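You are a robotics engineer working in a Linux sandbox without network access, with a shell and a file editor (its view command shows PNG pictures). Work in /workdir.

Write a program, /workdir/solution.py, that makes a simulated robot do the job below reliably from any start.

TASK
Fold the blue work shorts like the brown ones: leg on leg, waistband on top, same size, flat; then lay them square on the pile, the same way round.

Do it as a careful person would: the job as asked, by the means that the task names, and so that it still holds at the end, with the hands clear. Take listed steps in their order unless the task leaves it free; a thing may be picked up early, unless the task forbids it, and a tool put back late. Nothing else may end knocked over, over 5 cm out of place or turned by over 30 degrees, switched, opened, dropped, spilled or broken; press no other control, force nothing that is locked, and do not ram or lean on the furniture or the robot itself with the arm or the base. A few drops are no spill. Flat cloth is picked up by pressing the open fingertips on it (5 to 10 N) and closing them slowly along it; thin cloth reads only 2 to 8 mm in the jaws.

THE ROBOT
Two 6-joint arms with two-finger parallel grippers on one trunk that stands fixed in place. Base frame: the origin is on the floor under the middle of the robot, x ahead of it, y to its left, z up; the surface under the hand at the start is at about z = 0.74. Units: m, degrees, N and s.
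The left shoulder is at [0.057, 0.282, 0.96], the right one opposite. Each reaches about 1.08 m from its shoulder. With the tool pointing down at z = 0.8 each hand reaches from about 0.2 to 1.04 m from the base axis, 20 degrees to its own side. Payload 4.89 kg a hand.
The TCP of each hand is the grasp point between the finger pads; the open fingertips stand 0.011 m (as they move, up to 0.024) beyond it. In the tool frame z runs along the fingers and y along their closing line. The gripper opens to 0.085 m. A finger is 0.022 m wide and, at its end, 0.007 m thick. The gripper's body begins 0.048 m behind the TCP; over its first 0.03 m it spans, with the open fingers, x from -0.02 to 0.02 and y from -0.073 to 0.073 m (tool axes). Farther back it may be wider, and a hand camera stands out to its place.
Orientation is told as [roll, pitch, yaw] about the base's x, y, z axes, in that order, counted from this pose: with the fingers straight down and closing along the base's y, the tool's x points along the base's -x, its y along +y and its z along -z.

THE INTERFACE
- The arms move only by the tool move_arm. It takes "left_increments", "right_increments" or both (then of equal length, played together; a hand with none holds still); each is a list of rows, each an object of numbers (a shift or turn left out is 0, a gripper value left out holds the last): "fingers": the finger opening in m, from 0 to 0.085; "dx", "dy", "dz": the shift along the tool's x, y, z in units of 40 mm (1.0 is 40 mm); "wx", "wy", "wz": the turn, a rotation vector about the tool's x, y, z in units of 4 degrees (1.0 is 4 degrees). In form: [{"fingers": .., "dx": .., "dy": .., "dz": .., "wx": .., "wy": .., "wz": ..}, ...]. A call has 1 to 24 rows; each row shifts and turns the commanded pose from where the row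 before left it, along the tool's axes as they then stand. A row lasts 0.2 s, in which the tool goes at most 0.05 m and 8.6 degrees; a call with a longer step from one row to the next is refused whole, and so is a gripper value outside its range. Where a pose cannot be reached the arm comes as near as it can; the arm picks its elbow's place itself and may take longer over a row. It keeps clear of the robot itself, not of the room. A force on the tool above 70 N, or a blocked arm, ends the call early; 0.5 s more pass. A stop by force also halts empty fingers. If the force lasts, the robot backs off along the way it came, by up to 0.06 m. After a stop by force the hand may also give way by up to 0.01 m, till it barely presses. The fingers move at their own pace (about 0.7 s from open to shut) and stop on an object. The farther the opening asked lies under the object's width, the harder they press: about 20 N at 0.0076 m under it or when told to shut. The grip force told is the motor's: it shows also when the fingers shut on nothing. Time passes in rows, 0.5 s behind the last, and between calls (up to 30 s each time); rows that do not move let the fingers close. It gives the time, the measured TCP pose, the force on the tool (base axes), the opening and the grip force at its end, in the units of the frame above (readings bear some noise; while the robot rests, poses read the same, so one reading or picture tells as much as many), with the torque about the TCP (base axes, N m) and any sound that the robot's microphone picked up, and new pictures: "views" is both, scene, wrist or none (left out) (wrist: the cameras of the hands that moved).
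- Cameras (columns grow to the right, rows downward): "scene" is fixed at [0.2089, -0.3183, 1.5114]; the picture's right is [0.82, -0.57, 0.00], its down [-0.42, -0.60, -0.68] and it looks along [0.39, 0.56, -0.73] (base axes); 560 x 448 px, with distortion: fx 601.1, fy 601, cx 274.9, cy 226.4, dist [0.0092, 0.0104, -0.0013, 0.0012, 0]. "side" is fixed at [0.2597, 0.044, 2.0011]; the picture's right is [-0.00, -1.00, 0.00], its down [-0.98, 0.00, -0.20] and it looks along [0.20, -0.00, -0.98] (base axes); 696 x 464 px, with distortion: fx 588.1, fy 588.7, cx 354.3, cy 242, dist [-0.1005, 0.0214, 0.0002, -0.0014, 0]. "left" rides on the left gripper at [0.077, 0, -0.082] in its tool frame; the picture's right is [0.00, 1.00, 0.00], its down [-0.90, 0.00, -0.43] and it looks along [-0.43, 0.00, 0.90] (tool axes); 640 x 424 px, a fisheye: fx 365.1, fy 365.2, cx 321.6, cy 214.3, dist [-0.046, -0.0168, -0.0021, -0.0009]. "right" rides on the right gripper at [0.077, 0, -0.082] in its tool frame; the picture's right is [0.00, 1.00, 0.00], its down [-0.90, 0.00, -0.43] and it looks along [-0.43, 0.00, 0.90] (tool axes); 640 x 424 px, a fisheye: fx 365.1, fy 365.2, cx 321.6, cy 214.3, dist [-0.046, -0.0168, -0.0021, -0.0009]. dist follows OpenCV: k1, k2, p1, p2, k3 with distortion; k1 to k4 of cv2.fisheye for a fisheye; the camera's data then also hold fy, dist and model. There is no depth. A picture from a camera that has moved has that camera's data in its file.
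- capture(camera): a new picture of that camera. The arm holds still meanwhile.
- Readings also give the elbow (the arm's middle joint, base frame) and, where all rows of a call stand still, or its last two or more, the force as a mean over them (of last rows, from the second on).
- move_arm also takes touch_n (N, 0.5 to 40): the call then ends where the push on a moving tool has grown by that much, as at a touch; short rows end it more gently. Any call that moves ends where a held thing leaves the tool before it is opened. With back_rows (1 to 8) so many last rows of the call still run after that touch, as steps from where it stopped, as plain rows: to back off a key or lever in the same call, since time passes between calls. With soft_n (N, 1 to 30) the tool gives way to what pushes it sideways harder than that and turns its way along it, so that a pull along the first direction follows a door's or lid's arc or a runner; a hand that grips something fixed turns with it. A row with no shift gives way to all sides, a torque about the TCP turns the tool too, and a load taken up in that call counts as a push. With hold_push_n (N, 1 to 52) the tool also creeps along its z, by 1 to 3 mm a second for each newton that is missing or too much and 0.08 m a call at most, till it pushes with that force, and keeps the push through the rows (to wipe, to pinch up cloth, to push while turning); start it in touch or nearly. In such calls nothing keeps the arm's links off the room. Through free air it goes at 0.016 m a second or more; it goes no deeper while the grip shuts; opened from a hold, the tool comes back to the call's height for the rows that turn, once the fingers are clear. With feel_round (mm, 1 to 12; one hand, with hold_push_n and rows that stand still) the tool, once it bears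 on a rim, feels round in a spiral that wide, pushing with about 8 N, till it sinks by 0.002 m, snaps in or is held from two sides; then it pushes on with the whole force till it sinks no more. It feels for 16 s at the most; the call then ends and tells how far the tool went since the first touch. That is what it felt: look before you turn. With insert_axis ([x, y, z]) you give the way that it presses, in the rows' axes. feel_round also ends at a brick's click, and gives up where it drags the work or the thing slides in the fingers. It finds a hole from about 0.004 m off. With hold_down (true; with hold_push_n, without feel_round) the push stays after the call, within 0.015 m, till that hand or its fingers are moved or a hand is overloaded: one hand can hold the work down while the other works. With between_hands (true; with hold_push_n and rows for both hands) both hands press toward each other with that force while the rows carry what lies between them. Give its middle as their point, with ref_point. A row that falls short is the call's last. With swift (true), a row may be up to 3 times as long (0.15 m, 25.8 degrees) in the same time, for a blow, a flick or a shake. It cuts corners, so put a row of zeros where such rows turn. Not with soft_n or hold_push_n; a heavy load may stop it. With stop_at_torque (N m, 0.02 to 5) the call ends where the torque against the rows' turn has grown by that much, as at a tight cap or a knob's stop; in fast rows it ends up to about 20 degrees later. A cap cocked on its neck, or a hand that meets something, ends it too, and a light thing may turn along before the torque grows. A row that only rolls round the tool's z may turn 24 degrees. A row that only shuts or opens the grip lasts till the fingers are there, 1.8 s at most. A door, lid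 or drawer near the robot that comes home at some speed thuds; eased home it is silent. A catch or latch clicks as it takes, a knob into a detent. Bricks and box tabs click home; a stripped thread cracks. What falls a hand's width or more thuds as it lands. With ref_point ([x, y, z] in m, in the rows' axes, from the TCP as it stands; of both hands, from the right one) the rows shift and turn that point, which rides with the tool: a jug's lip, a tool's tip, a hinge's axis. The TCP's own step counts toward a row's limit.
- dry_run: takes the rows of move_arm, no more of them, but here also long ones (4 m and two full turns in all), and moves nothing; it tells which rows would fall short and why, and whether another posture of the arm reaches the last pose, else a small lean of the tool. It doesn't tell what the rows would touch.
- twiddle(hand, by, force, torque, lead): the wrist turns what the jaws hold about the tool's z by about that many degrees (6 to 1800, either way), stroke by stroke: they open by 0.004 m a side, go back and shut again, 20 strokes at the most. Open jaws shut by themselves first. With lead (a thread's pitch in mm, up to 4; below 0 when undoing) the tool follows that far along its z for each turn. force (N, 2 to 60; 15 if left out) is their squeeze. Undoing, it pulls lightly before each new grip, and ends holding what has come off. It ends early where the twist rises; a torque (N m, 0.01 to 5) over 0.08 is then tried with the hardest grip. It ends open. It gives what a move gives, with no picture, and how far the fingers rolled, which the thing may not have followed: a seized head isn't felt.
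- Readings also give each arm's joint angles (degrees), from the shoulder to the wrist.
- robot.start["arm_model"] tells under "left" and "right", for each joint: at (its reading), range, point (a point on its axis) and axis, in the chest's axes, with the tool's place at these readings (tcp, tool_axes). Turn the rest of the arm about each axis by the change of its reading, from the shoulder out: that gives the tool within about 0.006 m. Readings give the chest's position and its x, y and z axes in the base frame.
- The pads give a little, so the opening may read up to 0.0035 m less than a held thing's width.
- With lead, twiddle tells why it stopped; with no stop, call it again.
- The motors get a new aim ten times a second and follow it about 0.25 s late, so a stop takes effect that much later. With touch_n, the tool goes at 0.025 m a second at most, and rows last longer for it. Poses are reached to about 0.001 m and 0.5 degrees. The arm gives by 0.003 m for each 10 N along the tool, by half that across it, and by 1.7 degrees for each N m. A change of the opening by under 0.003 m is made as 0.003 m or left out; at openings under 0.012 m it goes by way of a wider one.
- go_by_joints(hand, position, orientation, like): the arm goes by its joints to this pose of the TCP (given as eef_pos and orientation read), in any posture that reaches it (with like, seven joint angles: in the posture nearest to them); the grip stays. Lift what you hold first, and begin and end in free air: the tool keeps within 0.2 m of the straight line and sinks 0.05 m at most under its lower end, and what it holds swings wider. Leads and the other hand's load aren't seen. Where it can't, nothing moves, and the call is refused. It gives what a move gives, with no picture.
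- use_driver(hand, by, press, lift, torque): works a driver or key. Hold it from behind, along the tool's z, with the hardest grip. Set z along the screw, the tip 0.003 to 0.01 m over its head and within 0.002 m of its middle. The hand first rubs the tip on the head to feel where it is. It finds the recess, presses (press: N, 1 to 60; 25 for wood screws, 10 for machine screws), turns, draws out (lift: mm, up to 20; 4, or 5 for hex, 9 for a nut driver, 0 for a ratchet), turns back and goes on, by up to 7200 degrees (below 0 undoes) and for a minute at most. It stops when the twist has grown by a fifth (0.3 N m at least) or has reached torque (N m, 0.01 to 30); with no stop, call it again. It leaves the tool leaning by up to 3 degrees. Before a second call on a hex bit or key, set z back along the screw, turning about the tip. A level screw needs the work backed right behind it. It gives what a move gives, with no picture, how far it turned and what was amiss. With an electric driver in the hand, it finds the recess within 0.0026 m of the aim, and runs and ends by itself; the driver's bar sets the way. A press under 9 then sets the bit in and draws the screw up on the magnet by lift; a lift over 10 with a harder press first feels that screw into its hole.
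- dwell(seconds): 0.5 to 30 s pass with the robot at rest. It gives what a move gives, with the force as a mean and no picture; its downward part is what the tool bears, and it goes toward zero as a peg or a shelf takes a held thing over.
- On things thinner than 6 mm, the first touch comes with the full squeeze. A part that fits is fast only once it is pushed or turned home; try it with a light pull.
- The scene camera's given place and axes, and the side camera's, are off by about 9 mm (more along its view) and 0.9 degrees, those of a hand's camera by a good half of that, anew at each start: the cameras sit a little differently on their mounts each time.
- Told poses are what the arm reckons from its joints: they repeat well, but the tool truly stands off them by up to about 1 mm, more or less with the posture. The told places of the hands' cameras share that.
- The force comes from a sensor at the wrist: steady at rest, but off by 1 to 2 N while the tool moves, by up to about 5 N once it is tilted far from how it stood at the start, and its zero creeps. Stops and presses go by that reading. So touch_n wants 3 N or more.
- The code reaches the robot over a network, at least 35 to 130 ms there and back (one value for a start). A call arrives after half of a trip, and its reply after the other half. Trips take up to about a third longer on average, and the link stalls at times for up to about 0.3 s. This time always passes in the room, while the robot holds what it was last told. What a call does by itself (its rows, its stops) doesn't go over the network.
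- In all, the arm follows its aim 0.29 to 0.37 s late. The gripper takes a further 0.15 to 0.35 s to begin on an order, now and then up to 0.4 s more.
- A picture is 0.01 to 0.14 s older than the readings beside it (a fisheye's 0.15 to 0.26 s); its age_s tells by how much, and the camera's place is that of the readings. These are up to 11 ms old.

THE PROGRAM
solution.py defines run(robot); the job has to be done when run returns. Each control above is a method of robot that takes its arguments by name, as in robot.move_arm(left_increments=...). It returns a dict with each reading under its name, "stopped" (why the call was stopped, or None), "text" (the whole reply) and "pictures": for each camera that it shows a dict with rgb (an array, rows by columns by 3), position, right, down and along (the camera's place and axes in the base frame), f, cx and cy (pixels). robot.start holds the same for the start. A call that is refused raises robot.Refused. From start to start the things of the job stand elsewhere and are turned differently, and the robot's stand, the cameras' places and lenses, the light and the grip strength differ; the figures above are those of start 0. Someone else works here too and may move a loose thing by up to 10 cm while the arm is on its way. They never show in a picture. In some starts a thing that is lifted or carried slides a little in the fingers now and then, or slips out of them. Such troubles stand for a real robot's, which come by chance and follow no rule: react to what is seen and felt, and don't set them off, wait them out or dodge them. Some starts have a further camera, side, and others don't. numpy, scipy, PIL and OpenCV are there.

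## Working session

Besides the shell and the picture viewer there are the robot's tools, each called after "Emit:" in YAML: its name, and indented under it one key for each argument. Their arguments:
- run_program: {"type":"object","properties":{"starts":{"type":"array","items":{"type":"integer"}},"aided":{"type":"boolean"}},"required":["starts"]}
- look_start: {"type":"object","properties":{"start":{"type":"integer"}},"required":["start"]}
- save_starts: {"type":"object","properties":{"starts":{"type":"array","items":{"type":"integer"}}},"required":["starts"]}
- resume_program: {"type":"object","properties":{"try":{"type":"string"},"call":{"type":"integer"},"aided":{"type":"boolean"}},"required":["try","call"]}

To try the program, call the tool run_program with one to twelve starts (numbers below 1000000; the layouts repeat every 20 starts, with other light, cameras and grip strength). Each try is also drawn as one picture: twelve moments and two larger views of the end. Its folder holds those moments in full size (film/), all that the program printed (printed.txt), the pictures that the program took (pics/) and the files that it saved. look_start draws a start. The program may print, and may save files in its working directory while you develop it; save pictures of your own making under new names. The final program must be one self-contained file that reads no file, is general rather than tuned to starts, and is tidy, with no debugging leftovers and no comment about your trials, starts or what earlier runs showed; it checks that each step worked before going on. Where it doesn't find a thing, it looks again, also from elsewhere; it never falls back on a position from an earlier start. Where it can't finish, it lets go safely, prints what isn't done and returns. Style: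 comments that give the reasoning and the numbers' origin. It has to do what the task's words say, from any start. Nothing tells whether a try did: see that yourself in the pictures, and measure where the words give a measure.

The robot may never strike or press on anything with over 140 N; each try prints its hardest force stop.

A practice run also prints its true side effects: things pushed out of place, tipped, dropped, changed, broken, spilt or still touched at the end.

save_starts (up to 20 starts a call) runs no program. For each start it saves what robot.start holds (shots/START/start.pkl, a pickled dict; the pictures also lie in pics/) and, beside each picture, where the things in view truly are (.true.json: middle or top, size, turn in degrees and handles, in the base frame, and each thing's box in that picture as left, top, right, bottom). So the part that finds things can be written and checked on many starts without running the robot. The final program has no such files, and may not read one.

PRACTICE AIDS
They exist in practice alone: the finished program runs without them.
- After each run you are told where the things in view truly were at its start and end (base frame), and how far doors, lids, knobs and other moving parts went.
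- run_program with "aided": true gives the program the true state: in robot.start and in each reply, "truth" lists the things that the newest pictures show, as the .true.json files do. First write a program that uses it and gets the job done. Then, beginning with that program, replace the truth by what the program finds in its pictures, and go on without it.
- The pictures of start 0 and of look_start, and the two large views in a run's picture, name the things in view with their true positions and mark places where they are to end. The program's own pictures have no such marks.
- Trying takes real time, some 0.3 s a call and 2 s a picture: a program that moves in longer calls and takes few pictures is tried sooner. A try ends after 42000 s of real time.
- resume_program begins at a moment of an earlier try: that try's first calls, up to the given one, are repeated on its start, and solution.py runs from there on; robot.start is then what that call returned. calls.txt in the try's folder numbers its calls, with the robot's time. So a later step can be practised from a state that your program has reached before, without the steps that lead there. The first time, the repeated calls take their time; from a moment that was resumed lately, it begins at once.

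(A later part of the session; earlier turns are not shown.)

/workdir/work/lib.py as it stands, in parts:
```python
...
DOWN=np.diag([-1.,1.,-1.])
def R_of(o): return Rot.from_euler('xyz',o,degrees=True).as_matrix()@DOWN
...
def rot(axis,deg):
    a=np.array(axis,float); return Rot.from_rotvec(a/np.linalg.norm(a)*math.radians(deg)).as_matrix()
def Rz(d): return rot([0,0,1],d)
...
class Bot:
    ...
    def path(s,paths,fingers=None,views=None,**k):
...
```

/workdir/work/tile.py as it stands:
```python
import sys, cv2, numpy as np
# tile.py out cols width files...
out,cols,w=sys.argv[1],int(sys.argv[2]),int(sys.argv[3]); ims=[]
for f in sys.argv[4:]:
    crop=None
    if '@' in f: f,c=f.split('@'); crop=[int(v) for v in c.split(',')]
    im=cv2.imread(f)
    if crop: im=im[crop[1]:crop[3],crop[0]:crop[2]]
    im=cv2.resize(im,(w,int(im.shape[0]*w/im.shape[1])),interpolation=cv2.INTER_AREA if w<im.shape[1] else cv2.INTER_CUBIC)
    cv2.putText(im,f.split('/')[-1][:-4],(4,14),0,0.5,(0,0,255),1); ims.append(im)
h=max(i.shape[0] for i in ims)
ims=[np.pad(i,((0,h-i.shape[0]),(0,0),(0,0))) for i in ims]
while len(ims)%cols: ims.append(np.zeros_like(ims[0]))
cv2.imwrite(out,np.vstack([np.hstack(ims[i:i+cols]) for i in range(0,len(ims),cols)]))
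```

```bash
cd /workdir; sed -n 1,40p runs/004_start8/printed.txt | cut -c1-330 | grep -v centre; echo; cut -c1-300 runs/004_start7/printed.txt | grep -v centre | head -32; ls -la --time-style=full-iso runs/004_start*/pics/00[3-6]_left.png; ls runs/004_start7/pics runs/004_start2/pics | grep png | tr '\n' ' '
```

```text
8 {'W': 0.055, 'hem': 'right', 'tilt': 0}
[0] start t=0.0 real=0 stop=None
      left [0.7184, 0.3392, 0.9754] [0.1, 0.0, -0.1] F [0.0, 0.0, 0.0] gap 0.0853 0.0
      right [0.6176, -0.2687, 1.0199] [0.0, -0.1, -0.1] F [0.0, 0.0, 0.0] gap 0.0853 0.2
90 0 0 [ 0.  0. -1.]  | row 3: 's body; short by 0.059 m and 0.0 degrees; OTHER) | ok | ok | ok
90 0 15 [-0.26  0.   -0.97]  | ok | ok | ok | ok
90 0 30 [-0.5   0.   -0.87]  | ok | ok | ok | ok
90 20 0 [ 0.    0.34 -0.94]  | row 3: 's body; short by 0.008 m and 0.0 degrees; no clear posture reaches the last pose from here; it | ok | ok | ok
90 35 0 [ 0.    0.57 -0.82]  | ok | ok | ok | ok
90 20 15 [-0.26  0.33 -0.91]  | ok | ok | ok | ok
90 0 -20 [ 0.34  0.   -0.94]  | row 2: 's body; short by 0.061 m and 0.0 degrees; no clear posture reaches the last pose from here; it | row 2: 's body; short by 0.011 m and 0.0 degrees; OTHER) | row 3: 's body; short by 0.057 m and 0.0 degrees; no clear posture reaches the last pose from here; it | ok
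-90 0 0 [ 0.  0. -1.]  | row 3: 's body; short by 0.059 m and 0.0 degrees; OTHER) | ok | ok | ok
-90 0 15 [-0.26  0.   -0.97]  | ok | ok | ok | ok
-90 0 30 [-0.5   0.   -0.87]  | ok | ok | ok | ok
-90 20 0 [ 0.    0.34 -0.94]  | row 3: 's body; short by 0.008 m and 0.0 degrees; no clear posture reaches the last pose from here; it | ok | ok | ok
-90 35 0 [ 0.    0.57 -0.82]  | ok | ok | ok | ok
-90 20 15 [-0.26  0.33 -0.91]  | ok | ok | ok | ok
-90 0 -20 [ 0.34  0.   -0.94]  | row 2: 's body; short by 0.061 m and 0.0 degrees; no clear posture reaches the last pose from here; it | row 2: 's body; short by 0.011 m and 0.0 degrees; OTHER) | row 3: 's body; short by 0.057 m and 0.0 degrees; no clear posture reaches the last pose from here; it | ok
[1] over t=9.4 real=37 stop=None
      left [0.7112, 0.2092, 0.9529] [0.1, 0.0, -0.1] F [0.0, -0.2, 0.1] gap 0.0551 0.2
      right [0.3317, 0.2475, 0.9574] [0.0, -0.1, 0.0] F [0.3, -0.6, 0.1] gap 0.0551 0.2
[2] low t=11.2 real=50 stop=None
      left [0.7097, 0.1901, 0.7717] [0.1, 0.0, -0.1] F [0.6, 0.4, -0.1] gap 0.0551 0.2
      right [0.299, 0.3047, 0.7718] [0.0, 0.0, -0.1] F [0.0, -0.3, -0.3] gap 0.0551 0.0
[3] push t=12.8 real=93 stop=None
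      left [0.71, 0.1899, 0.7633] [0.0, 0.0, -0.1] F [0.0, 0.0, 3.1] gap 0.0551 0.4
      right [0.2987, 0.3048, 0.7631] [0.0, -0.1, -0.1] F [0.8, 0.0, 2.4] gap 0.0551 0.8
[4] shut t=15.4 real=173 stop=None
      left [0.7105, 0.168, 0.7678] [-0.1, -0.3, 0.2] F [-2.1, 2.8, 7.3] gap 0.0075 21.3
      right [0.3001, 0.282, 0.7672] [0.1, -0.2, 0.1] F [0.9, 1.8, 6.4] gap 0.0041 37.1
left hand would fall short: row 10 (row 10: the arm would meet the other arm; short by 0.01 m and 0.0 degrees; no clear posture reaches the last pose from here; it does with the tool turned by [-15.0, 0.0, 0.0] degrees about the base axes)
right hand would fall short: row 6, 7, 8, 9, 10 (row 6: the arm would meet the other arm; short by 0.019 m and 0.0 degrees; another posture of the arm reaches the last pose)
[6] top t=17.7 real=226 stop=None
      left [0.7104, 0.1115, 0.8343] [-0.2, 0.4, 0.2] F [-0.3, 0.6, -0.8] gap 0.0065 17.0
      right [0.3002, 0.196, 0.8757] [-0.2, 0.5, 0.2] F [0.7, 0.6, -1.0] gap 0.0037 36.7

7 {'W': 0.055, 'hem': 'left', 'tilt': 40}
[0] start t=0.0 real=0 stop=None
      left [0.4976, 0.2579, 1.075] [0.0, 0.0, 0.0] F [0.0, 0.0, 0.0] gap 0.0851 0.1
      right [0.6072, -0.217, 1.0786] [0.1, 0.1, -0.2] F [0.0, 0.0, 0.0] gap 0.0851 0.0
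[1] over t=3.0 real=7 stop=None
      left [0.2997, 0.3056, 0.9493] [0.0, -0.1, 0.0] F [0.4, 0.0, 0.2] gap 0.0551 0.0
      right [0.7092, 0.1907, 0.9493] [0.0, 0.2, -0.1] F [0.5, -0.2, 0.6] gap 0.0551 0.0
[2] low t=4.6 real=12 stop=None
      left [0.2998, 0.3054, 0.7947] [0.0, 0.1, 0.0] F [-0.2, -0.2, 0.0] gap 0.0551 0.0
      right [0.7109, 0.1908, 0.7722] [0.1, 0.0, 0.4] F [0.4, -0.2, 0.4] gap 0.0551 0.1
[3] push t=6.1 real=39 stop=None
      left [0.2995, 0.3054, 0.7879] [0.0, 0.0, 0.0] F [-0.2, -0.1, 0.0] gap 0.0551 0.1
      right [0.7106, 0.1909, 0.7631] [0.1, 0.0, 0.3] F [0.0, -0.3, 1.2] gap 0.0551 0.3
[4] shut t=13.4 real=242 stop=None
      left [0.2995, 0.2826, 0.7661] [0.2, -0.1, 0.0] F [-1.0, 0.5, 8.1] gap 0.0 33.0
      right [0.7114, 0.168, 0.7664] [0.1, -0.2, 0.1] F [-1.4, -0.2, 5.3] gap 0.0069 19.1
left hand would fall short: row 13, 14, 15, 16, 17, 18, 19, 20, 21, 22, 23, 24 (row 13: the arm would meet the other arm; short by 0.012 m and 1.0 degrees; no clear posture reaches the last pose from here)
[6] top t=16.7 real=311 stop=None
      left [0.2997, 0.0255, 0.9854] [13.4, 0.0, 0.1] F [0.4, -0.2, 0.5] gap 0.0 33.3
      right [0.7108, 0.0242, 0.8863] [13.0, 0.1, 0.1] F [-0.3, 0.5, -0.7] gap 0.0063 16.2
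[8] end t=17.9 real=334 stop=None
      left [0.3, 0.008, 0.9811] [15.1, -0.1, 0.1] F [0.5, 0.1, 0.1] gap 0.0 33.8
      right [0.7116, 0.0083, 0.884] [17.3, -0.2, 0.1] F [-0.2, 0.4, -1.4] gap 0.0059 15.9
[10] open t=20.2 real=364 stop=None
      left [0.2999, 0.0082, 0.9811] [15.1, -0.1, 0.1] F [0.4, 0.0, -0.1] gap 0.0502 0.0
      right [0.7116, 0.0085, 0.8842] [17.3, -0.2, 0.1] F [0.2, 0.2, -0.4] gap 0.0502 0.0
[11] up t=21.9 real=370 stop=None
      left [0.3002, -0.0219, 1.0608] [15.0, -0.1, 0.1] F [0.6, -0.2, -0.5] gap 0.0502 0.0
      right [0.7116, -0.0214, 0.9643] [17.1, 0.0, 0.0] F [0.4, 0.0, -0.1] gap 0.0502 0.1
[13] away t=24.1 real=378 stop=None
      left [0.3605, 0.1003, 1.0504] [0.0, 0.2, -0.2] F [0.1, 0.2, -0.4] gap 0.0502 0.0
      right [0.6988, -0.3002, 1.05] [0.0, 0.0, 0.0] F [-0.4, -0.1, -0.1] gap 0.0502 0.0
-rw-r--r-- 1 agent agent 353518 1970-01-01 00:00:00.000000000 +0000 runs/004_start2/pics/004_left.png
-rw-r--r-- 1 agent agent 354093 1970-01-01 00:00:00.000000000 +0000 runs/004_start2/pics/005_left.png
-rw-r--r-- 1 agent agent 359137 1970-01-01 00:00:00.000000000 +0000 runs/004_start7/pics/003_left.png
-rw-r--r-- 1 agent agent 356206 1970-01-01 00:00:00.000000000 +0000 runs/004_start7/pics/005_left.png
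000_left.png 000_right.png 000_scene.png 000_side.png 004_left.png 004_right.png 005_left.png 005_right.png 005_scene.png 006_side.png 008_left.png 008_right.png 008_scene.png 009_side.png 000_left.png 000_right.png 000_scene.png 000_side.png 003_left.png 003_right.png 005_left.png 005_right.png 005_scene.png 006_side.png 008_left.png 008_right.png 008_scene.png 009_side.png 010_left.png 010_right.png 010_scene.png 011_side.png 012_left.png 012_right.png 012_scene.png 013_left.png 013_right.png 013_scene.png 014_side.png 015_left.png 015_right.png 015_scene.png 016_side.png 
```

```bash
cd /workdir; A=runs/004_start8/pics; B=runs/004_start2/pics; ls $A | grep png | tr '\n' ' '; python3 work/tile.py work/t.png 3 520 $A/061_left.png $A/061_right.png $A/062_side.png $A/064_left.png $A/064_right.png $A/065_side.png $B/005_left.png $B/005_right.png $B/008_scene.png $B/008_left.png $B/008_right.png $B/009_side.png
```

```text
000_left.png 000_right.png 000_scene.png 000_side.png 061_left.png 061_right.png 062_left.png 062_right.png 062_scene.png 063_side.png 065_left.png 065_right.png 065_scene.png 066_side.png [ WARN:0@0.044] global loadsave.cpp:275 findDecoder imread_('runs/004_start8/pics/062_side.png'): can't open/read file: check file path/integrity
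Traceback (most recent call last):
  File "/workdir/work/tile.py", line 9, in <module>
    im=cv2.resize(im,(w,int(im.shape[0]*w/im.shape[1])),interpolation=cv2.INTER_AREA if w<im.shape[1] else cv2.INTER_CUBIC)
                            ^^^^^^^^
AttributeError: 'NoneType' object has no attribute 'shape'
```

View /workdir/work/t.png

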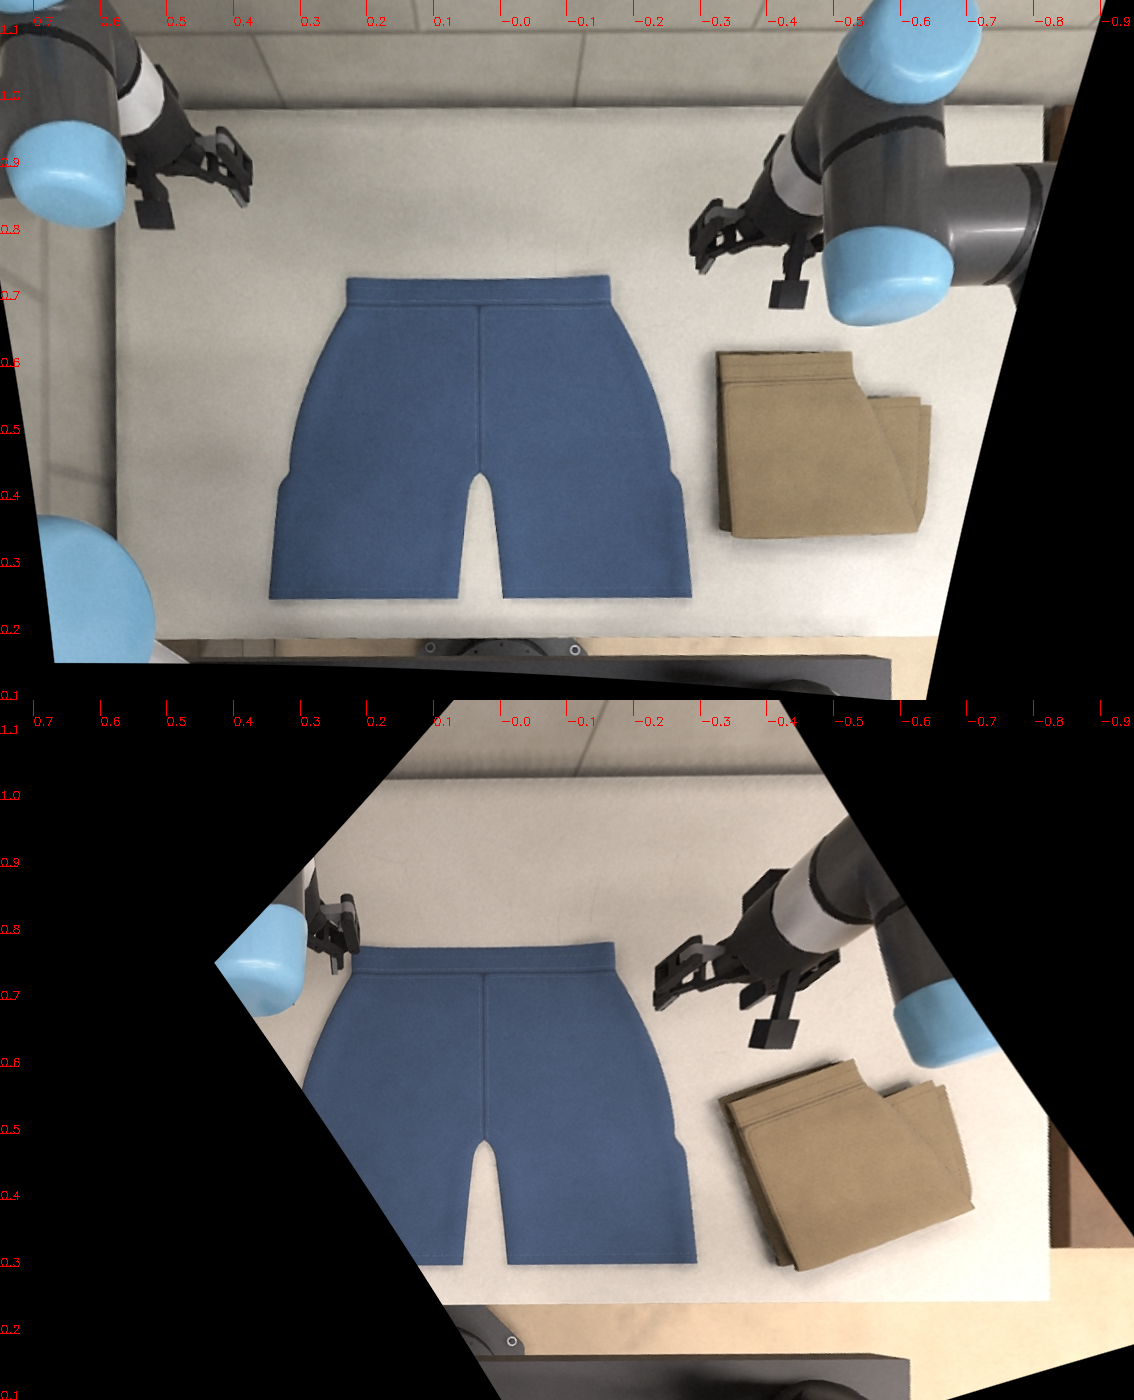

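```bash
cd /workdir; A=runs/004_start8/pics; B=runs/004_start2/pics; python3 work/tile.py work/t.png 3 520 $A/062_left.png $A/062_right.png $A/063_side.png $A/065_left.png $A/065_right.png $A/066_side.png $B/005_left.png $B/005_right.png $B/008_scene.png $B/008_left.png $B/008_right.png $B/009_side.png
```

```text
(no output)
```

View /workdir/work/t.png

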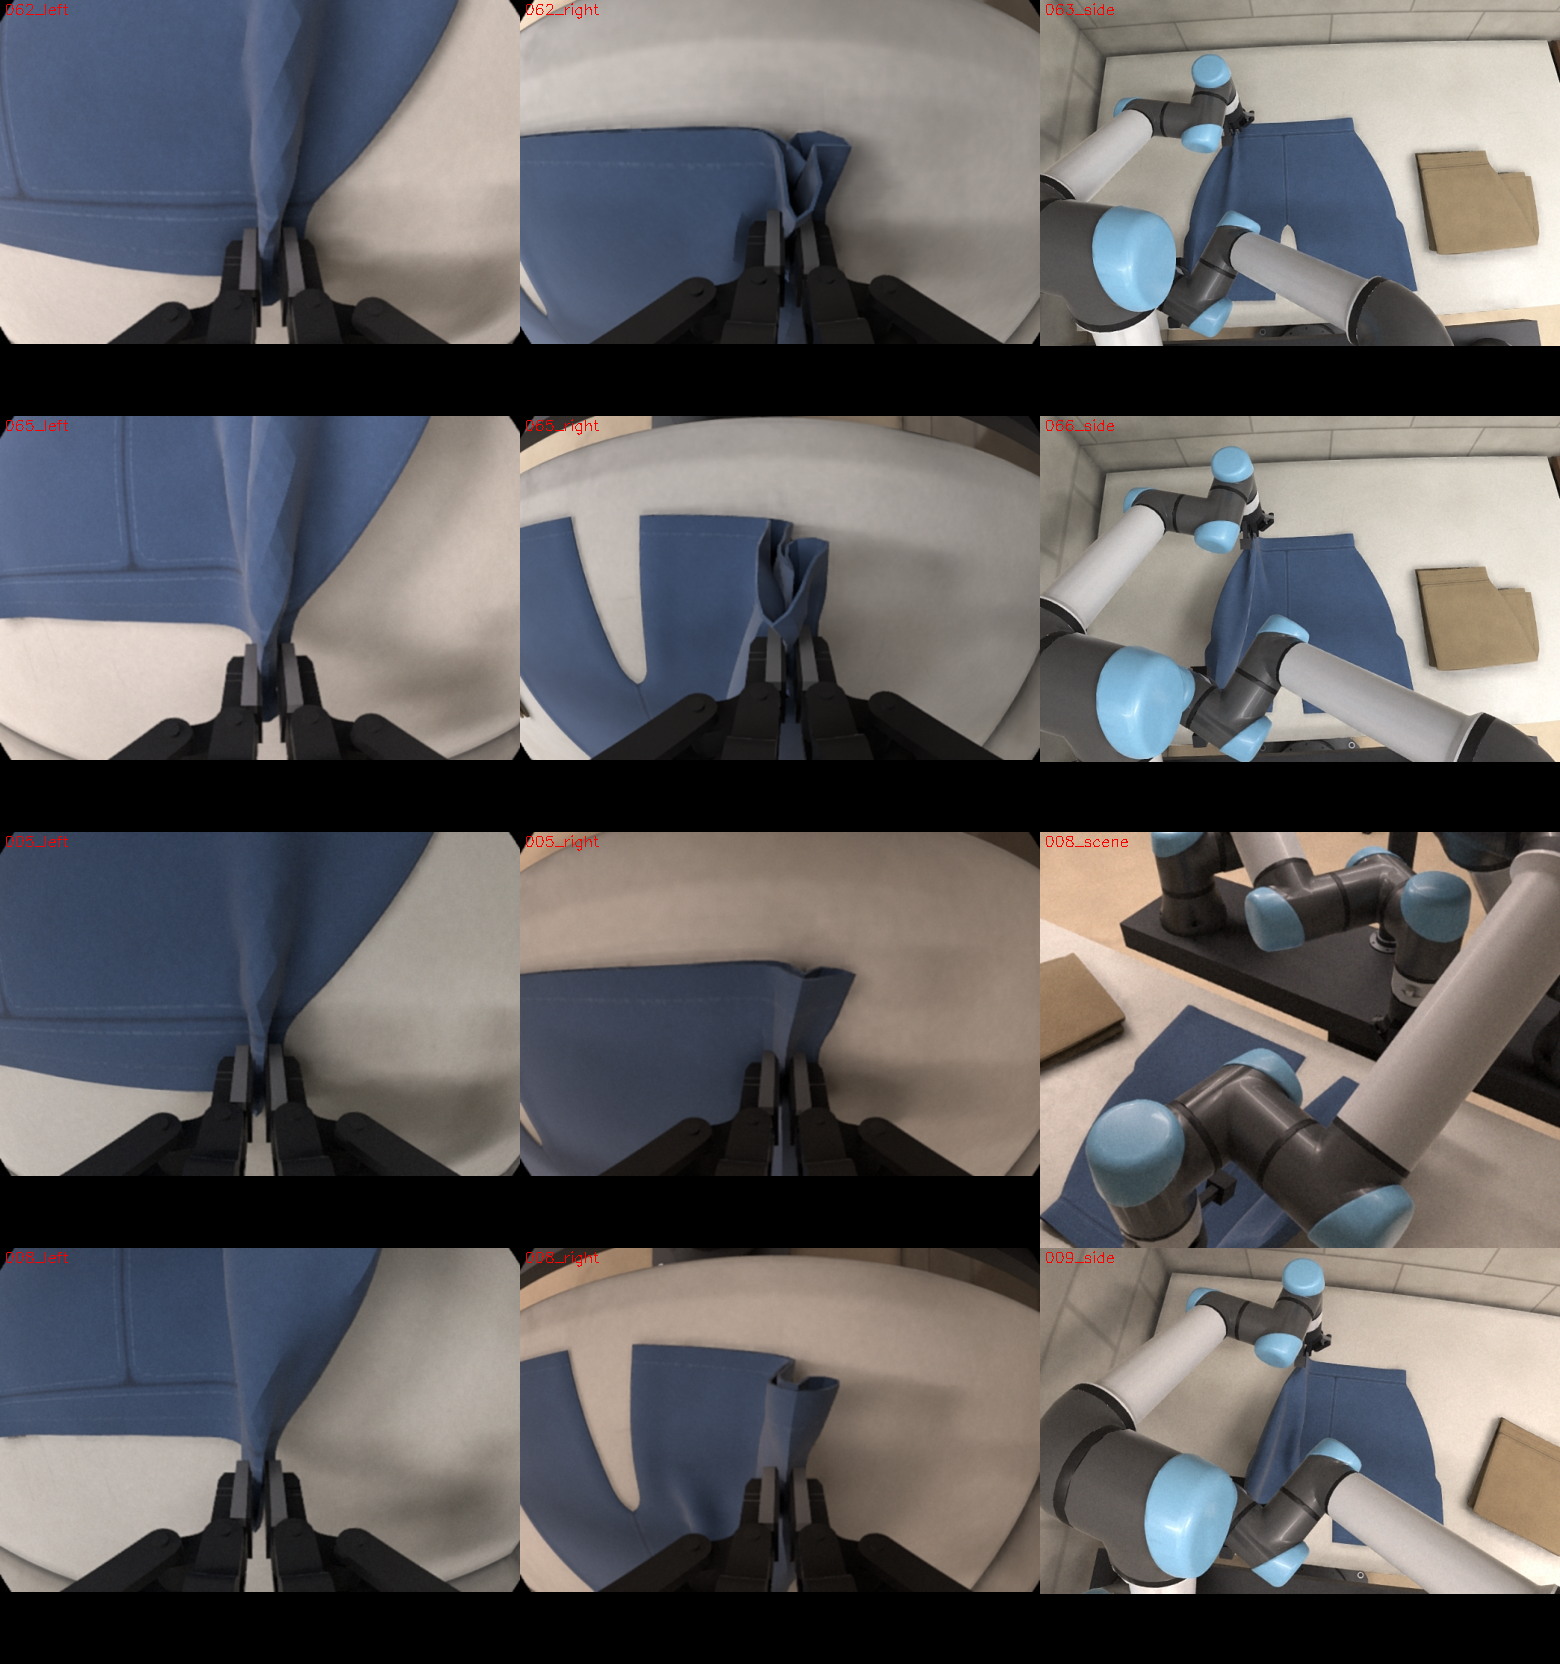

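```bash
cd /workdir; cat > work/kin.py <<'E'
import sys; sys.path.insert(0,'/workdir/work')
from lib import *
S0=pickle.load(open('/workdir/shots/0/start.pkl','rb')); M=S0['arm_model']; CH=np.array([0,0,0.96])
J=[0,1,3,4,5,6]
def rodr(a,t):
    K=np.array([[0,-a[2],a[1]],[a[2],0,-a[0]],[-a[1],a[0],0]]); return np.eye(3)+math.sin(t)*K+(1-math.cos(t))*K@K
def fk(h,q):
    m=M[h]; R=np.eye(3); t=np.zeros(3); pts=[]; ax=[]
    for j,a in zip(J,q):
        p=np.array(m['point'][j]); w=np.array(m['axis'][j]); w=w/np.linalg.norm(w)
        pts.append(R@p+t+CH); ax.append(R@w)
        Q=rodr(w,math.radians(a-m['at'][j])); t=R@(p-Q@p)+t; R=R@Q
    return R@np.array(m['tcp'])+t+CH, R@np.array(m['tool_axes']).T, np.array(pts), np.array(ax)
def q0(h): return np.array([M[h]['at'][j] for j in J])
def ik(h,p,R,q=None):
    q=q0(h) if q is None else q.copy()
    for i in range(100):
        t,S,pts,ax=fk(h,q); e=np.r_[p-t,0.3*Rot.from_matrix(R@S.T).as_rotvec()]
        if np.linalg.norm(e)<2e-4: return q,True
        Jm=np.vstack([np.cross(ax,t-pts).T,0.3*ax.T]); d=np.degrees(np.linalg.solve(Jm.T@Jm+1e-4*np.eye(6),Jm.T@e))
        q+=d*min(1,12/abs(d).max())
    return q,False
def caps(h,q):
    t,R,p,a=fk(h,q); s=1 if h=='left' else -1
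    inb=-s*a[1]   # unit vector toward the inboard offset
    sh=p[1]; el=p[2]+inb*0.131; z=R[:,2]
    return {'base':(p[0]-[0,0,0.16],p[0]+[0,0,0.01],0.065),'sh':(p[0],sh+inb*0.01,0.062),'up':(sh,el,0.056),'el':(el+inb*0.01,p[2],0.06),
            'fore':(p[2],p[3],0.042),'w1':(p[3]-inb*0.02,p[4],0.042),'w2':(p[4]-a[4]*np.sign(a[4]@(p[5]-p[4]))*0.02,t-z*0.242,0.042),
            'w3':(t-z*0.26,t-z*0.10,0.042),'grip':(t-z*0.07-R[:,1]*0.04,t-z*0.07+R[:,1]*0.04,0.03),'cam':(t-z*0.1,t+R@[0.085,0,-0.095],0.022),'fing':(t-z*0.05,t+z*0.01,0.015)}
def segd(a,b,c,d):
    u,v,w=b-a,d-c,a-c; A,B,C,D,E=u@u,u@v,v@v,u@w,v@w; den=A*C-B*B
    s=np.clip((B*E-C*D)/den,0,1) if den>1e-12 else 0
    t=np.clip((B*s+E)/C,0,1); s=np.clip((B*t-D)/A,0,1)
    return np.linalg.norm(a+s*u-c-t*v)
def clear(ql,qr):
    L,R=caps('left',ql),caps('right',qr)
    return min((segd(a[0],a[1],b[0],b[1])-a[2]-b[2],k,l) for k,a in L.items() for l,b in R.items())
def selfclear(h,q):
    C=caps(h,q)
    return min((segd(*C[k][:2],*C[l][:2])-C[k][2]-C[l][2],k,l) for k in('base','sh','up') for l in('fore','w1','w2','w3','grip','cam') if (k,l)!=('up','fore'))
if __name__=='__main__':
    def ev(tag,pl,pr,Rl=DOWN,Rr=DOWN):
        ql,a=ik('left',np.array(pl),Rl); qr,b=ik('right',np.array(pr),Rr)
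        print(tag,a,b,ql.round(0),qr.round(0),clear(ql,qr),selfclear('left',ql),selfclear('right',qr))
    ev('stall8',[0.7104,0.1115,0.8343],[0.3002,0.196,0.8757])
    ev('stall2',[0.7099,0.1214,0.8414],[0.3024,0.2046,0.8816])
    ev('stall8 over',[0.7112,0.2092,0.9529],[0.3317,0.2475,0.9574])
    ev('ok low',[0.7097,0.1901,0.7717],[0.299,0.3047,0.7718])
    ev('stall7',[0.3,0.008,0.9811],[0.7116,0.0083,0.884],R_of([15,0,0]),R_of([17,0,0]))
    ev('stall7 self',[0.2998,0.3054,0.7947],[0.71,0.19,0.77])
    ev('ok self',[0.2998,0.3054,0.95],[0.30,-0.27,0.76])
    ev('fail self',[0.30,0.33,0.76],[0.27,-0.27,0.76])
    ev('ok self',[0.7,0.33,0.76],[0.31,-0.5,0.8],DOWN,Rz(90)@DOWN)
    ev('fail self',[0.7,0.33,0.76],[0.27,-0.46,0.8],DOWN,Rz(90)@DOWN)
    ev('barely fail self',[0.7,0.33,0.76],[0.27,-0.46,0.8],DOWN,rot([1,0,0],20)@Rz(90)@DOWN)
    ev('ok self',[0.7,0.33,0.76],[0.27,-0.46,0.8],DOWN,rot([0,1,0],15)@Rz(90)@DOWN)
    ev('fail self',[0.7,0.33,0.76],[0.35,-0.55,0.8],DOWN,rot([0,1,0],-20)@Rz(90)@DOWN)
    ev('ok self',[0.7,0.33,0.76],[0.38,-0.6,0.8],DOWN,rot([0,1,0],-20)@Rz(90)@DOWN)
E
python3 work/kin.py | sed 's/np.float64//g'
```

```text
stall8 True True [ 15.  40.  82. 122.  90.  15.] [ 57.  30.  92. 122.  90.  57.] ((0.010359245925585306), 'up', 'w3') ((0.27721693506345074), 'up', 'w2') ((0.276562035772009), 'up', 'w2')
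stall2 True True [ 14.  39.  82. 122.  90.  14.] [ 57.  31.  90. 121.  90.  57.] ((0.010198543415019828), 'up', 'w3') ((0.2771475326236005), 'up', 'w2') ((0.2768332814297757), 'up', 'w2')
stall8 over True True [  7.  29.  82. 111.  90.   7.] [ 57.  33.  74. 107.  90.  57.] ((0.030536244161081312), 'up', 'w2') ((0.2753722628674824), 'up', 'w2') ((0.2749038161008567), 'up', 'w2')
ok low True True [  8.  42.  90. 132.  90.   8.] [ 62.  50.  74. 124.  90.  62.] ((0.03342156266356564), 'up', 'w2') ((0.27916021746179676), 'up', 'w2') ((0.2775438051073681), 'up', 'w2')
stall7 True True [ 49.   7. 105. 101. 100.  50.] [ 18.  41.  75. 122.  74.  19.] ((0.039809179533971645), 'w3', 'el') ((0.26103864424897855), 'up', 'w2') ((0.2771211027289934), 'up', 'w2')
stall7 self True True [ -5.  -8. 159. 151.  90.  -5.] [ 35.  70.  33. 103.  90.  35.] ((0.27735476690575417), 'w3', 'w2') ((0.02104405318747416), 'up', 'w2') ((0.2745446172207072), 'up', 'w2')
ok self True True [ -5. -35. 142. 107.  90.  -5.] [  4.   7. 159. 166.  90.   4.] ((0.4212154244874282), 'sh', 'sh') ((0.08393131458757139), 'sh', 'cam') ((0.02522189000120898), 'up', 'w2')
fail self True True [-11.   4. 163. 167.  90. -11.] [  4.   4. 163. 167.  90.   4.] ((0.42445883455353206), 'sh', 'sh') ((-0.002668533109953783), 'up', 'w2') ((-0.0007823294432422745), 'up', 'w2')
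ok self True True [ -4.  39.  99. 137.  90.  -4.] [ -48.  -10.  159.  149.   90. -138.] ((0.47857063892544766), 'sh', 'sh') ((0.2741545148733079), 'up', 'w2') ((0.02066464764388596), 'up', 'w2')
fail self True True [ -4.  39.  99. 137.  90.  -4.] [ -50.  -26.  166.  140.   90. -140.] ((0.42429244338142447), 'up', 'el') ((0.2741545148733079), 'up', 'w2') ((-0.020303916128284666), 'up', 'w2')
barely fail self True True [ -4.  39.  99. 137.  90.  -4.] [ -64.  -20.  160.  122.   81. -155.] ((0.44210832527789995), 'el', 'el') ((0.2741545148733079), 'up', 'w2') ((0.02078782473766653), 'up', 'w2')
ok self True True [ -4.  39.  99. 137.  90.  -4.] [ -37.  -11.  156.  133.   99. -126.] ((0.45630599895209906), 'sh', 'sh') ((0.2741545148733079), 'up', 'w2') ((0.04164944476094271), 'up', 'w2')
fail self True True [ -4.  39.  99. 137.  90.  -4.] [ -65.   -2.  164.  170.   72. -154.] ((0.5187160150651435), 'sh', 'sh') ((0.2741545148733079), 'up', 'w2') ((-0.010232272139566831), 'up', 'w2')
ok self True True [ -4.  39.  99. 137.  90.  -4.] [ -64.    6.  156.  170.   72. -152.] ((0.5151883385055072), 'sh', 'sh') ((0.2741545148733079), 'up', 'w2') ((0.0439131447902354), 'up', 'w2')
```

```bash
cd /workdir; cat > work/scan1.py <<'E'
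from kin import *
import itertools
def plan(x0,yc,hem,th,tw,ex,uh=0.04,k=0.8):
    waist='left' if hem=='right' else 'right'
    G={hem:(x0+uh,0.255,th),waist:(x0+0.46,0.14,tw)}; out=[]
    for s in [-1]+list(np.linspace(0,1,9))+[2]:
        d={}
        for h,(x,L,t) in G.items():
            ss=min(1,max(0,s)); c=1-2*ss; z=k*L*(1-abs(c)**1.3)**(1/1.3)
            R=rot([1,0,0],ex*min(1,max(0,(ss-0.5)/0.4)))@rot([0,1,0],t)@DOWN
            tip=np.array([x,yc+L*c+(0.025 if s<0 else 0),0.745+z+(0.06 if s in(-1,2) else 0)])
            d[h]=(tip-0.024*R[:,2],R)
        out.append(d)
    return out
def score(P):
    q={h:None for h in H}; c=9; el=0; ok=True; w=None
    for i,d in enumerate(P):
        for h in H: q[h],o=ik(h,*d[h],q[h]); ok&=o; el=max(el,q[h][2])
        cc=clear(q['left'],q['right'])
        if cc[0]<c: c=cc[0]; w=(i,)+cc[1:]
    return ok,round(float(c),3),round(float(el)),w
for hem in ('right','left'):
  for th,tw,ex in itertools.product((0,15,25,35),(-20,0,20),(0,30)):
    r=[score(plan(x0,yc,hem,th,tw,ex)) for x0,yc in ((0.25,0.03),(0.25,0.13),(0.35,0.03),(0.35,0.13))]
    print(hem,th,tw,ex,' | '.join(f"{'' if a else 'X'}{c:.3f} {e} {w[0]}" for a,c,e,w in r))
E
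cd work; time python3 scan1.py
```

```text
right 0 -20 0 0.022 155 0 | -0.000 144 2 | 0.025 143 3 | 0.015 133 4
right 0 -20 30 0.022 166 0 | -0.000 160 2 | X0.025 150 3 | 0.015 146 4
right 0 0 0 0.007 155 2 | -0.015 144 3 | -0.024 143 3 | -0.036 133 4
right 0 0 30 X0.007 166 2 | -0.015 160 3 | X-0.024 150 3 | X-0.036 146 4
right 0 20 0 -0.046 155 2 | -0.074 144 3 | X-0.098 143 2 | X-0.089 133 3
right 0 20 30 X-0.046 166 2 | X-0.074 160 3 | X-0.098 150 2 | X-0.089 146 3
right 15 -20 0 0.024 146 0 | 0.004 136 0 | -0.002 132 0 | X-0.017 92 0
right 15 -20 30 0.024 154 0 | 0.004 149 0 | X-0.002 138 0 | X-0.017 92 0
right 15 0 0 0.045 146 0 | 0.026 136 2 | 0.023 132 3 | X0.013 73 3
right 15 0 30 X0.045 154 0 | 0.026 149 2 | X0.023 138 3 | X0.013 73 3
right 15 20 0 -0.018 146 3 | -0.033 136 4 | X-0.070 132 2 | X-0.083 46 3
right 15 20 30 X-0.018 154 3 | X-0.033 149 4 | X-0.070 138 2 | X-0.083 46 3
right 25 -20 0 0.000 139 0 | -0.022 130 0 | -0.019 125 0 | X-0.022 117 2
right 25 -20 30 0.000 146 0 | -0.022 141 0 | X-0.019 130 0 | X-0.022 127 2
right 25 0 0 0.055 139 0 | 0.035 130 0 | 0.027 125 0 | X0.011 117 2
right 25 0 30 X0.055 146 0 | 0.035 141 0 | X0.027 130 0 | X0.011 127 2
right 25 20 0 0.015 139 3 | 0.004 130 4 | X-0.050 125 4 | X-0.055 117 3
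right 25 20 30 X0.015 146 3 | X0.004 141 4 | X-0.050 130 4 | X-0.055 127 3
right 35 -20 0 -0.016 132 0 | -0.039 124 0 | -0.029 117 0 | X-0.029 110 2
right 35 -20 30 -0.016 138 0 | -0.039 133 0 | X-0.029 122 0 | X-0.029 118 2
right 35 0 0 0.024 132 0 | 0.003 124 0 | 0.028 117 0 | X0.010 110 2
right 35 0 30 X0.024 138 0 | 0.003 133 0 | X0.028 122 0 | X0.010 118 2
right 35 20 0 0.036 132 3 | 0.025 124 4 | X-0.045 117 4 | X-0.030 110 3
right 35 20 30 X0.036 138 3 | X0.025 133 4 | X-0.045 122 4 | X-0.030 118 3
left 0 -20 0 0.041 161 8 | 0.066 166 10 | 0.031 147 7 | X0.040 151 8
left 0 -20 30 -0.020 161 10 | 0.013 166 10 | -0.001 147 8 | X0.019 151 10
left 0 0 0 0.019 161 8 | X0.040 166 10 | X-0.014 147 7 | X-0.009 151 8
left 0 0 30 -0.029 161 10 | X0.006 166 10 | X-0.022 147 7 | X-0.015 151 7
left 0 20 0 X-0.030 161 10 | X-0.014 166 10 | X-0.084 147 10 | X-0.067 151 10
left 0 20 30 X-0.064 161 10 | X-0.031 166 8 | X-0.083 147 10 | X-0.087 151 8
left 15 -20 0 0.044 150 10 | 0.068 154 10 | 0.017 136 10 | X0.041 139 10
left 15 -20 30 0.021 150 8 | 0.043 154 10 | -0.003 136 10 | X0.011 139 10
left 15 0 0 0.058 150 7 | X0.070 154 8 | X0.033 136 7 | X0.035 139 8
left 15 0 30 0.013 150 8 | X0.034 154 10 | X0.006 136 8 | X0.012 139 8
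left 15 20 0 X-0.012 150 7 | X-0.004 154 8 | X-0.072 136 8 | X-0.051 139 9
left 15 20 30 X-0.024 150 8 | X-0.010 154 7 | X-0.065 136 8 | X-0.071 139 8
left 25 -20 0 0.021 143 10 | 0.044 147 10 | -0.000 128 10 | X0.022 131 10
left 25 -20 30 -0.003 143 10 | 0.018 147 10 | -0.023 128 10 | X-0.005 131 10
left 25 0 0 0.072 143 10 | X0.089 147 10 | X0.038 128 10 | X0.048 131 10
left 25 0 30 0.043 143 8 | X0.063 147 10 | X0.026 128 8 | X0.028 131 8
left 25 20 0 X0.015 143 7 | X0.020 147 8 | X-0.055 128 10 | X-0.024 131 9
left 25 20 30 X-0.002 143 8 | X0.016 147 10 | X-0.063 128 8 | X-0.060 131 10
left 35 -20 0 0.004 136 10 | 0.008 140 8 | -0.012 121 10 | X0.008 124 10
left 35 -20 30 -0.020 136 10 | 0.004 140 10 | X-0.030 121 10 | X-0.012 124 10
left 35 0 0 0.045 136 10 | X0.068 140 8 | X0.037 121 10 | X0.048 124 10
left 35 0 30 0.016 136 9 | X0.044 140 9 | X0.028 121 9 | X0.041 124 10
left 35 20 0 X0.043 136 7 | X0.046 140 8 | X-0.036 121 10 | X-0.003 124 9
left 35 20 30 X0.028 136 8 | X0.035 140 8 | X-0.031 121 8 | X-0.027 124 10
real	0m33.838s
user	0m33.802s
sys	0m0.088s
```

```bash
cd /workdir; cat > work/kin2.py <<'E'
import sys; sys.path.insert(0,'/workdir/work')
from lib import *
def arm(h,p,z):
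    """vectorised: p tcp (...,3), z tool axis; returns capsules, elbow angle"""
    s=1 if h=='left' else -1; B=np.array([0.06,0.42*s,0.96]); P5=p-0.242*z
    d=P5-B; r=np.hypot(d[...,0],d[...,1]); a=np.arctan2(d[...,1],d[...,0])+s*np.arcsin(np.clip(0.134/r,-1,1))
    e=np.stack([np.cos(a),np.sin(a),0*a],-1); lat=np.stack([-np.sin(a),np.cos(a),0*a],-1); inb=-s*lat
    a5=np.cross(z,lat); a5/=np.linalg.norm(a5,axis=-1,keepdims=True)
    P4=P5-0.1*a5; u=((P4-B)*e).sum(-1); w=P4[...,2]-0.96; D=np.hypot(u,w)
    c=(D*D-0.425**2-0.392**2)/(2*0.425*0.392); el=np.degrees(np.arccos(np.clip(c,-1,1)))
    ph=np.arctan2(w,u)+np.arccos(np.clip((0.425**2+D*D-0.392**2)/(2*0.425*D),-1,1))
    E=B+0.425*(np.cos(ph)[...,None]*e+np.sin(ph)[...,None]*np.array([0,0,1.])); W1=P4-0.127*inb; B=B+0*E
    C={'sh':(B,B+0.155*inb,0.062),'up':(B+0.138*inb,E+0.138*inb,0.056),'el':(E+0.165*inb,E,0.062),'fore':(E,W1,0.042),
       'w1':(W1-0.025*inb,P4,0.042),'w2':(P4-0.025*a5,P5,0.042),'w3':(P5-0.025*z,p-0.1*z,0.042),'grip':(p-0.1*z,p-0.04*z,0.055)}
    return C,el
def segd(a,b,c,d):
    u,v,w=b-a,d-c,a-c; dot=lambda x,y:(x*y).sum(-1)
    A,B,C,D,E=dot(u,u),dot(u,v),dot(v,v),dot(u,w),dot(v,w); den=np.maximum(A*C-B*B,1e-12)
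    s=np.clip((B*E-C*D)/den,0,1); t=np.clip((B*s+E)/C,0,1); s=np.clip((B*t-D)/A,0,1)
    return np.linalg.norm(a+s[...,None]*u-c-t[...,None]*v,axis=-1)
def clear(L,R,names=False):
    K=[(k,l) for k in L for l in R]
    D=np.array([segd(*L[k][:2],*R[l][:2])-L[k][2]-R[l][2] for k,l in K])
    if names: return D.min(0),[K[i] for i in np.ravel(D.argmin(0))]
    return D.min(0)
def zdir(tx,ty):
    tx,ty=np.radians(tx),np.radians(ty)
    return np.stack([-np.sin(ty)+0*tx,np.cos(ty)*np.sin(tx),-np.cos(ty)*np.cos(tx)],-1)
if __name__=='__main__':
    for tag,pl,pr,tl,tr in [('s8',[0.7104,0.1115,0.8343],[0.3002,0.196,0.8757],0,0),('over',[0.7112,0.2092,0.9529],[0.3317,0.2475,0.9574],0,0),('low ok',[0.7097,0.1901,0.7717],[0.299,0.3047,0.7718],0,0),('s7',[0.3,0.008,0.9811],[0.7116,0.0083,0.884],15,17),('self',[0.2998,0.3054,0.7947],[0.71,0.19,0.77],0,0)]:
        L,a=arm('left',np.array(pl),zdir(tl,0)); R,b=arm('right',np.array(pr),zdir(tr,0)); print(tag,a,b,clear(L,R,True))
E
cat > work/scan2.py <<'E'
from kin2 import *
S=np.r_[-1,np.linspace(0,1,13),2]
def ev(P,x0,yc,hem,names=False):
    # P: uh,uw,tyh,tyw, xh1,xh2,xh3, xw1,xw2,xw3
    waist='left' if hem=='right' else 'right'; ss=np.clip(S,0,1); c=1-2*ss; A={}; els=[]
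    for h,u,ty,X in ((hem,P[:,0],P[:,2],P[:,4:7]),(waist,P[:,1],P[:,3],P[:,7:10])):
        L=np.interp(u,[0,0.17,0.19,0.25,0.3,0.35,0.4,0.445,0.48],[0.317,0.30,0.287,0.279,0.266,0.246,0.222,0.198,0.198])-0.055
        z=0.75*L[:,None]*(1-abs(c)**1.3)**(1/1.3)
        Wt=np.array([np.interp(ss,[0,0.25,0.6,1],np.eye(4)[i]) for i in (1,2,3)]); tx=X@Wt
        zd=zdir(tx,ty[:,None]+0*tx)
        tip=np.stack([x0+u[:,None]+0*z,yc+L[:,None]*c+0.022*(S<0),0.745+z+0.04*((S<0)|(S>1))],-1)
        A[h],el=arm(h,tip-0.024*zd,zd); els.append(el)
    els=np.array(els)
    if names: return clear(A['left'],A['right'],True),els
    cl=clear(A['left'],A['right']).min(1)
    return np.minimum(cl,np.minimum((159-els.max((0,2)))*0.012+0.03,(els.min((0,2))-15)*0.004+0.03)),cl,els
def opt(x0,yc,hem,lo,hi):
    rng=np.random.default_rng(0); lo,hi=np.array(lo,float),np.array(hi,float); m=(lo+hi)/2; sd=(hi-lo)/3
    for it in range(14):
        P=np.clip(m+sd*rng.standard_normal((300,10)),lo,hi); s,cl,els=ev(P,x0,yc,hem)
        s=s-0.00005*np.abs(P[:,2:]).sum(1); i=np.argsort(-s)[:30]; m=P[i].mean(0); sd=0.8*P[i].std(0)+0.3*sd
    j=i[0]; return P[j],cl[j],els[:,j].min(),els[:,j].max()
if __name__=='__main__':
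  for hem in ('right','left'):
    for x0,yc in ((0.25,0.03),(0.25,0.13),(0.3,0.08),(0.3,0.13),(0.35,0.03),(0.35,0.08)):
        P,cl,a,b=opt(x0,yc,hem,[0.03,0.42,-10,-25]+[-35]*6,[0.07,0.46,25,15]+[35]*6)
        print(hem,x0,yc,P[:2].round(3),P[2:].round(0),round(cl,3),round(a),round(b))
E
cd work; python3 kin2.py; time python3 scan2.py
```

```text
s8 81.71410549549567 91.6706822620578 (np.float64(0.005827115857397772), [('up', 'w3')])
over 81.85867091552267 73.8246253826811 (np.float64(0.02912734602170198), [('up', 'w3')])
low ok 89.9315543006108 73.84412561771732 (np.float64(0.03342017614834728), [('up', 'w2')])
s7 104.832822723242 75.07583105416647 (np.float64(0.019819310407017676), [('w3', 'el')])
self 159.2707000328831 33.201785199727546 (np.float64(0.2610730721416991), [('w3', 'el')])
right 0.25 0.03 [0.046 0.42 ] [25. 15.  2.  3. -6. -4.  9. -1.] 0.073 40 136
right 0.25 0.13 [0.047 0.435] [25. 14. 23.  5. -2.  1.  4.  0.] 0.063 25 129
right 0.3 0.08 [0.03 0.42] [19. 10. 14. -0.  2. -8. -5.  3.] 0.057 41 134
right 0.3 0.13 [0.03 0.42] [18. 10. 23. -0.  3. -5. -5.  1.] 0.054 24 131
right 0.35 0.03 [0.07 0.42] [-7. -8. 16.  5. -4.  1.  4.  1.] 0.063 42 142
right 0.35 0.08 [0.069 0.42 ] [-5. -5. 23.  1. -2.  1. -7. -1.] 0.053 50 137
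left 0.25 0.03 [0.038 0.442] [ 18.  -8. -14. -35. -35.   5.  10.  35.] 0.155 46 148
left 0.25 0.13 [0.031 0.441] [ 19. -24.  -1. -13. -35.  10.  15.  35.] 0.105 34 153
left 0.3 0.08 [0.031 0.442] [  8. -24.  -2. -18. -35.   5.  15.  35.] 0.117 37 152
left 0.3 0.13 [0.056 0.42 ] [  1. -25.  -1.  -1.   1.  -0.   1.  -1.] 0.054 18 155
left 0.35 0.03 [0.03  0.443] [ -3. -25.  -2. -35. -34.   7.  12.  35.] 0.124 39 151
left 0.35 0.08 [0.04 0.42] [ -0. -25.  -2.  -1.  -2.  -1.   1.   0.] 0.064 23 150
real	0m10.038s
user	0m9.658s
sys	0m0.567s
```

```bash
cd /workdir/work; cat > scan3.py <<'E'
from scan2 import *
LAY=((0.25,0.03),(0.25,0.08),(0.25,0.13),(0.3,0.03),(0.3,0.08),(0.3,0.13),(0.35,0.03),(0.35,0.08),(0.35,0.13))
for xl in (15,0,-15):
  print('left x tilt',xl)
  for x0,yc in LAY:
    P,cl,a,b=opt(x0,yc,'left',[0.025,0.45,-5,-30,0,xl*0.5-0.1,xl-0.1,0,0,0],[0.04,0.46,25,10,0.1,xl*0.5,xl,20,45,45])
    (c,n),els=ev(P[None],x0,yc,'left',True)
    print(x0,yc,P[:2].round(3),P[2:].round(0),round(cl,3),round(a),round(b),c.argmin(),n[c.argmin()])
E
python3 scan3.py
```

```text
left x tilt 15
0.25 0.03 [0.039 0.45 ] [25.  3.  0.  7. 15.  0.  3. 22.] 0.067 29 143 14 ('w3', 'fore')
0.25 0.08 [0.039 0.452] [24. -7.  0.  7. 15.  0.  0. 40.] 0.077 27 146 14 ('w2', 'up')
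0.25 0.13 [0.025 0.45 ] [ 25. -21.   0.   7.  15.   1.   9.  45.] 0.079 27 149 14 ('w3', 'fore')
0.3 0.03 [0.036 0.45 ] [25. -6.  0.  7. 15.  0.  0. 45.] 0.064 23 136 14 ('w3', 'fore')
0.3 0.08 [0.027 0.45 ] [ 23. -17.   0.   7.  15.   1.   0.  45.] 0.066 24 142 14 ('w3', 'fore')
0.3 0.13 [0.04 0.45] [  5. -30.   0.   7.  15.   0.   0.  24.] 0.051 20 154 14 ('w3', 'fore')
0.35 0.03 [0.034 0.45 ] [ 17. -15.   0.   7.  15.   1.   1.  45.] 0.048 20 135 14 ('w3', 'fore')
0.35 0.08 [0.039 0.45 ] [ 14. -28.   0.   7.  15.   0.   0.  45.] 0.048 20 139 14 ('w3', 'fore')
0.35 0.13 [0.04 0.45] [ 0. -3.  0.  7. 15.  0.  0.  0.] -0.03 0 150 11 ('w3', 'el')
left x tilt 0
0.25 0.03 [0.04 0.45] [25. -0.  0. -0. -0.  0.  1. 42.] 0.1 34 143 13 ('w3', 'w2')
0.25 0.08 [0.025 0.454] [ 24. -13.   0.  -0.  -0.   2.  10.  45.] 0.106 35 148 14 ('w3', 'up')
0.25 0.13 [0.025 0.455] [ 21. -25.   0.  -0.  -0.   1.  11.  45.] 0.096 32 152 13 ('grip', 'w2')
0.3 0.03 [0.039 0.45 ] [ 21. -10.   0.  -0.  -0.   0.   8.  44.] 0.099 33 139 14 ('w2', 'up')
0.3 0.08 [0.025 0.451] [ 17. -21.   0.  -0.  -0.   2.   0.  37.] 0.095 31 146 9 ('grip', 'w2')
0.3 0.13 [0.04 0.45] [  1. -30.   0.  -0.  -0.   0.   0.   0.] 0.054 20 157 11 ('w3', 'el')
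0.35 0.03 [0.026 0.45 ] [ 20. -20.   0.  -0.  -0.   1.   6.  44.] 0.091 30 134 9 ('grip', 'w2')
0.35 0.08 [0.037 0.45 ] [  7. -30.   0.  -0.   0.   0.   0.  17.] 0.066 24 145 11 ('w3', 'el')
0.35 0.13 [0.028 0.46 ] [0. 0. 0. 0. 0. 0. 0. 0.] -0.026 0 152 12 ('w3', 'el')
left x tilt -15
0.25 0.03 [0.03  0.453] [ 24.  -6.   0.  -8. -15.   2.  15.  45.] 0.134 42 145 14 ('w3', 'up')
0.25 0.08 [0.026 0.457] [ 21. -17.   0.  -8. -15.   1.  11.  45.] 0.127 39 151 13 ('grip', 'w2')
0.25 0.13 [0.025 0.457] [ 20. -28.   0.  -8. -15.   0.  13.  45.] 0.105 34 153 13 ('grip', 'w2')
0.3 0.03 [0.025 0.45 ] [ 20. -14.   0.  -8. -15.   1.  11.  45.] 0.125 39 142 13 ('grip', 'w2')
0.3 0.08 [0.026 0.45 ] [ 13. -25.   0.  -8. -15.   1.  12.  45.] 0.112 35 149 12 ('w3', 'el')
0.3 0.13 [0.04 0.45] [  1. -30.   0.  -8. -15.   0.   0.   0.] 0.079 20 157 11 ('grip', 'w2')
0.35 0.03 [0.025 0.45 ] [ 16. -23.   0.  -8. -15.   1.  13.  45.] 0.104 34 137 13 ('grip', 'w2')
0.35 0.08 [0.03 0.45] [ -0. -30.   0.  -8. -15.   0.   0.   0.] 0.068 24 151 11 ('w3', 'el')
0.35 0.13 [0.027 0.46 ] [  0.   0.   0.  -8. -15.   0.   0.   0.] 0.028 0 153 12 ('w3', 'el')
```

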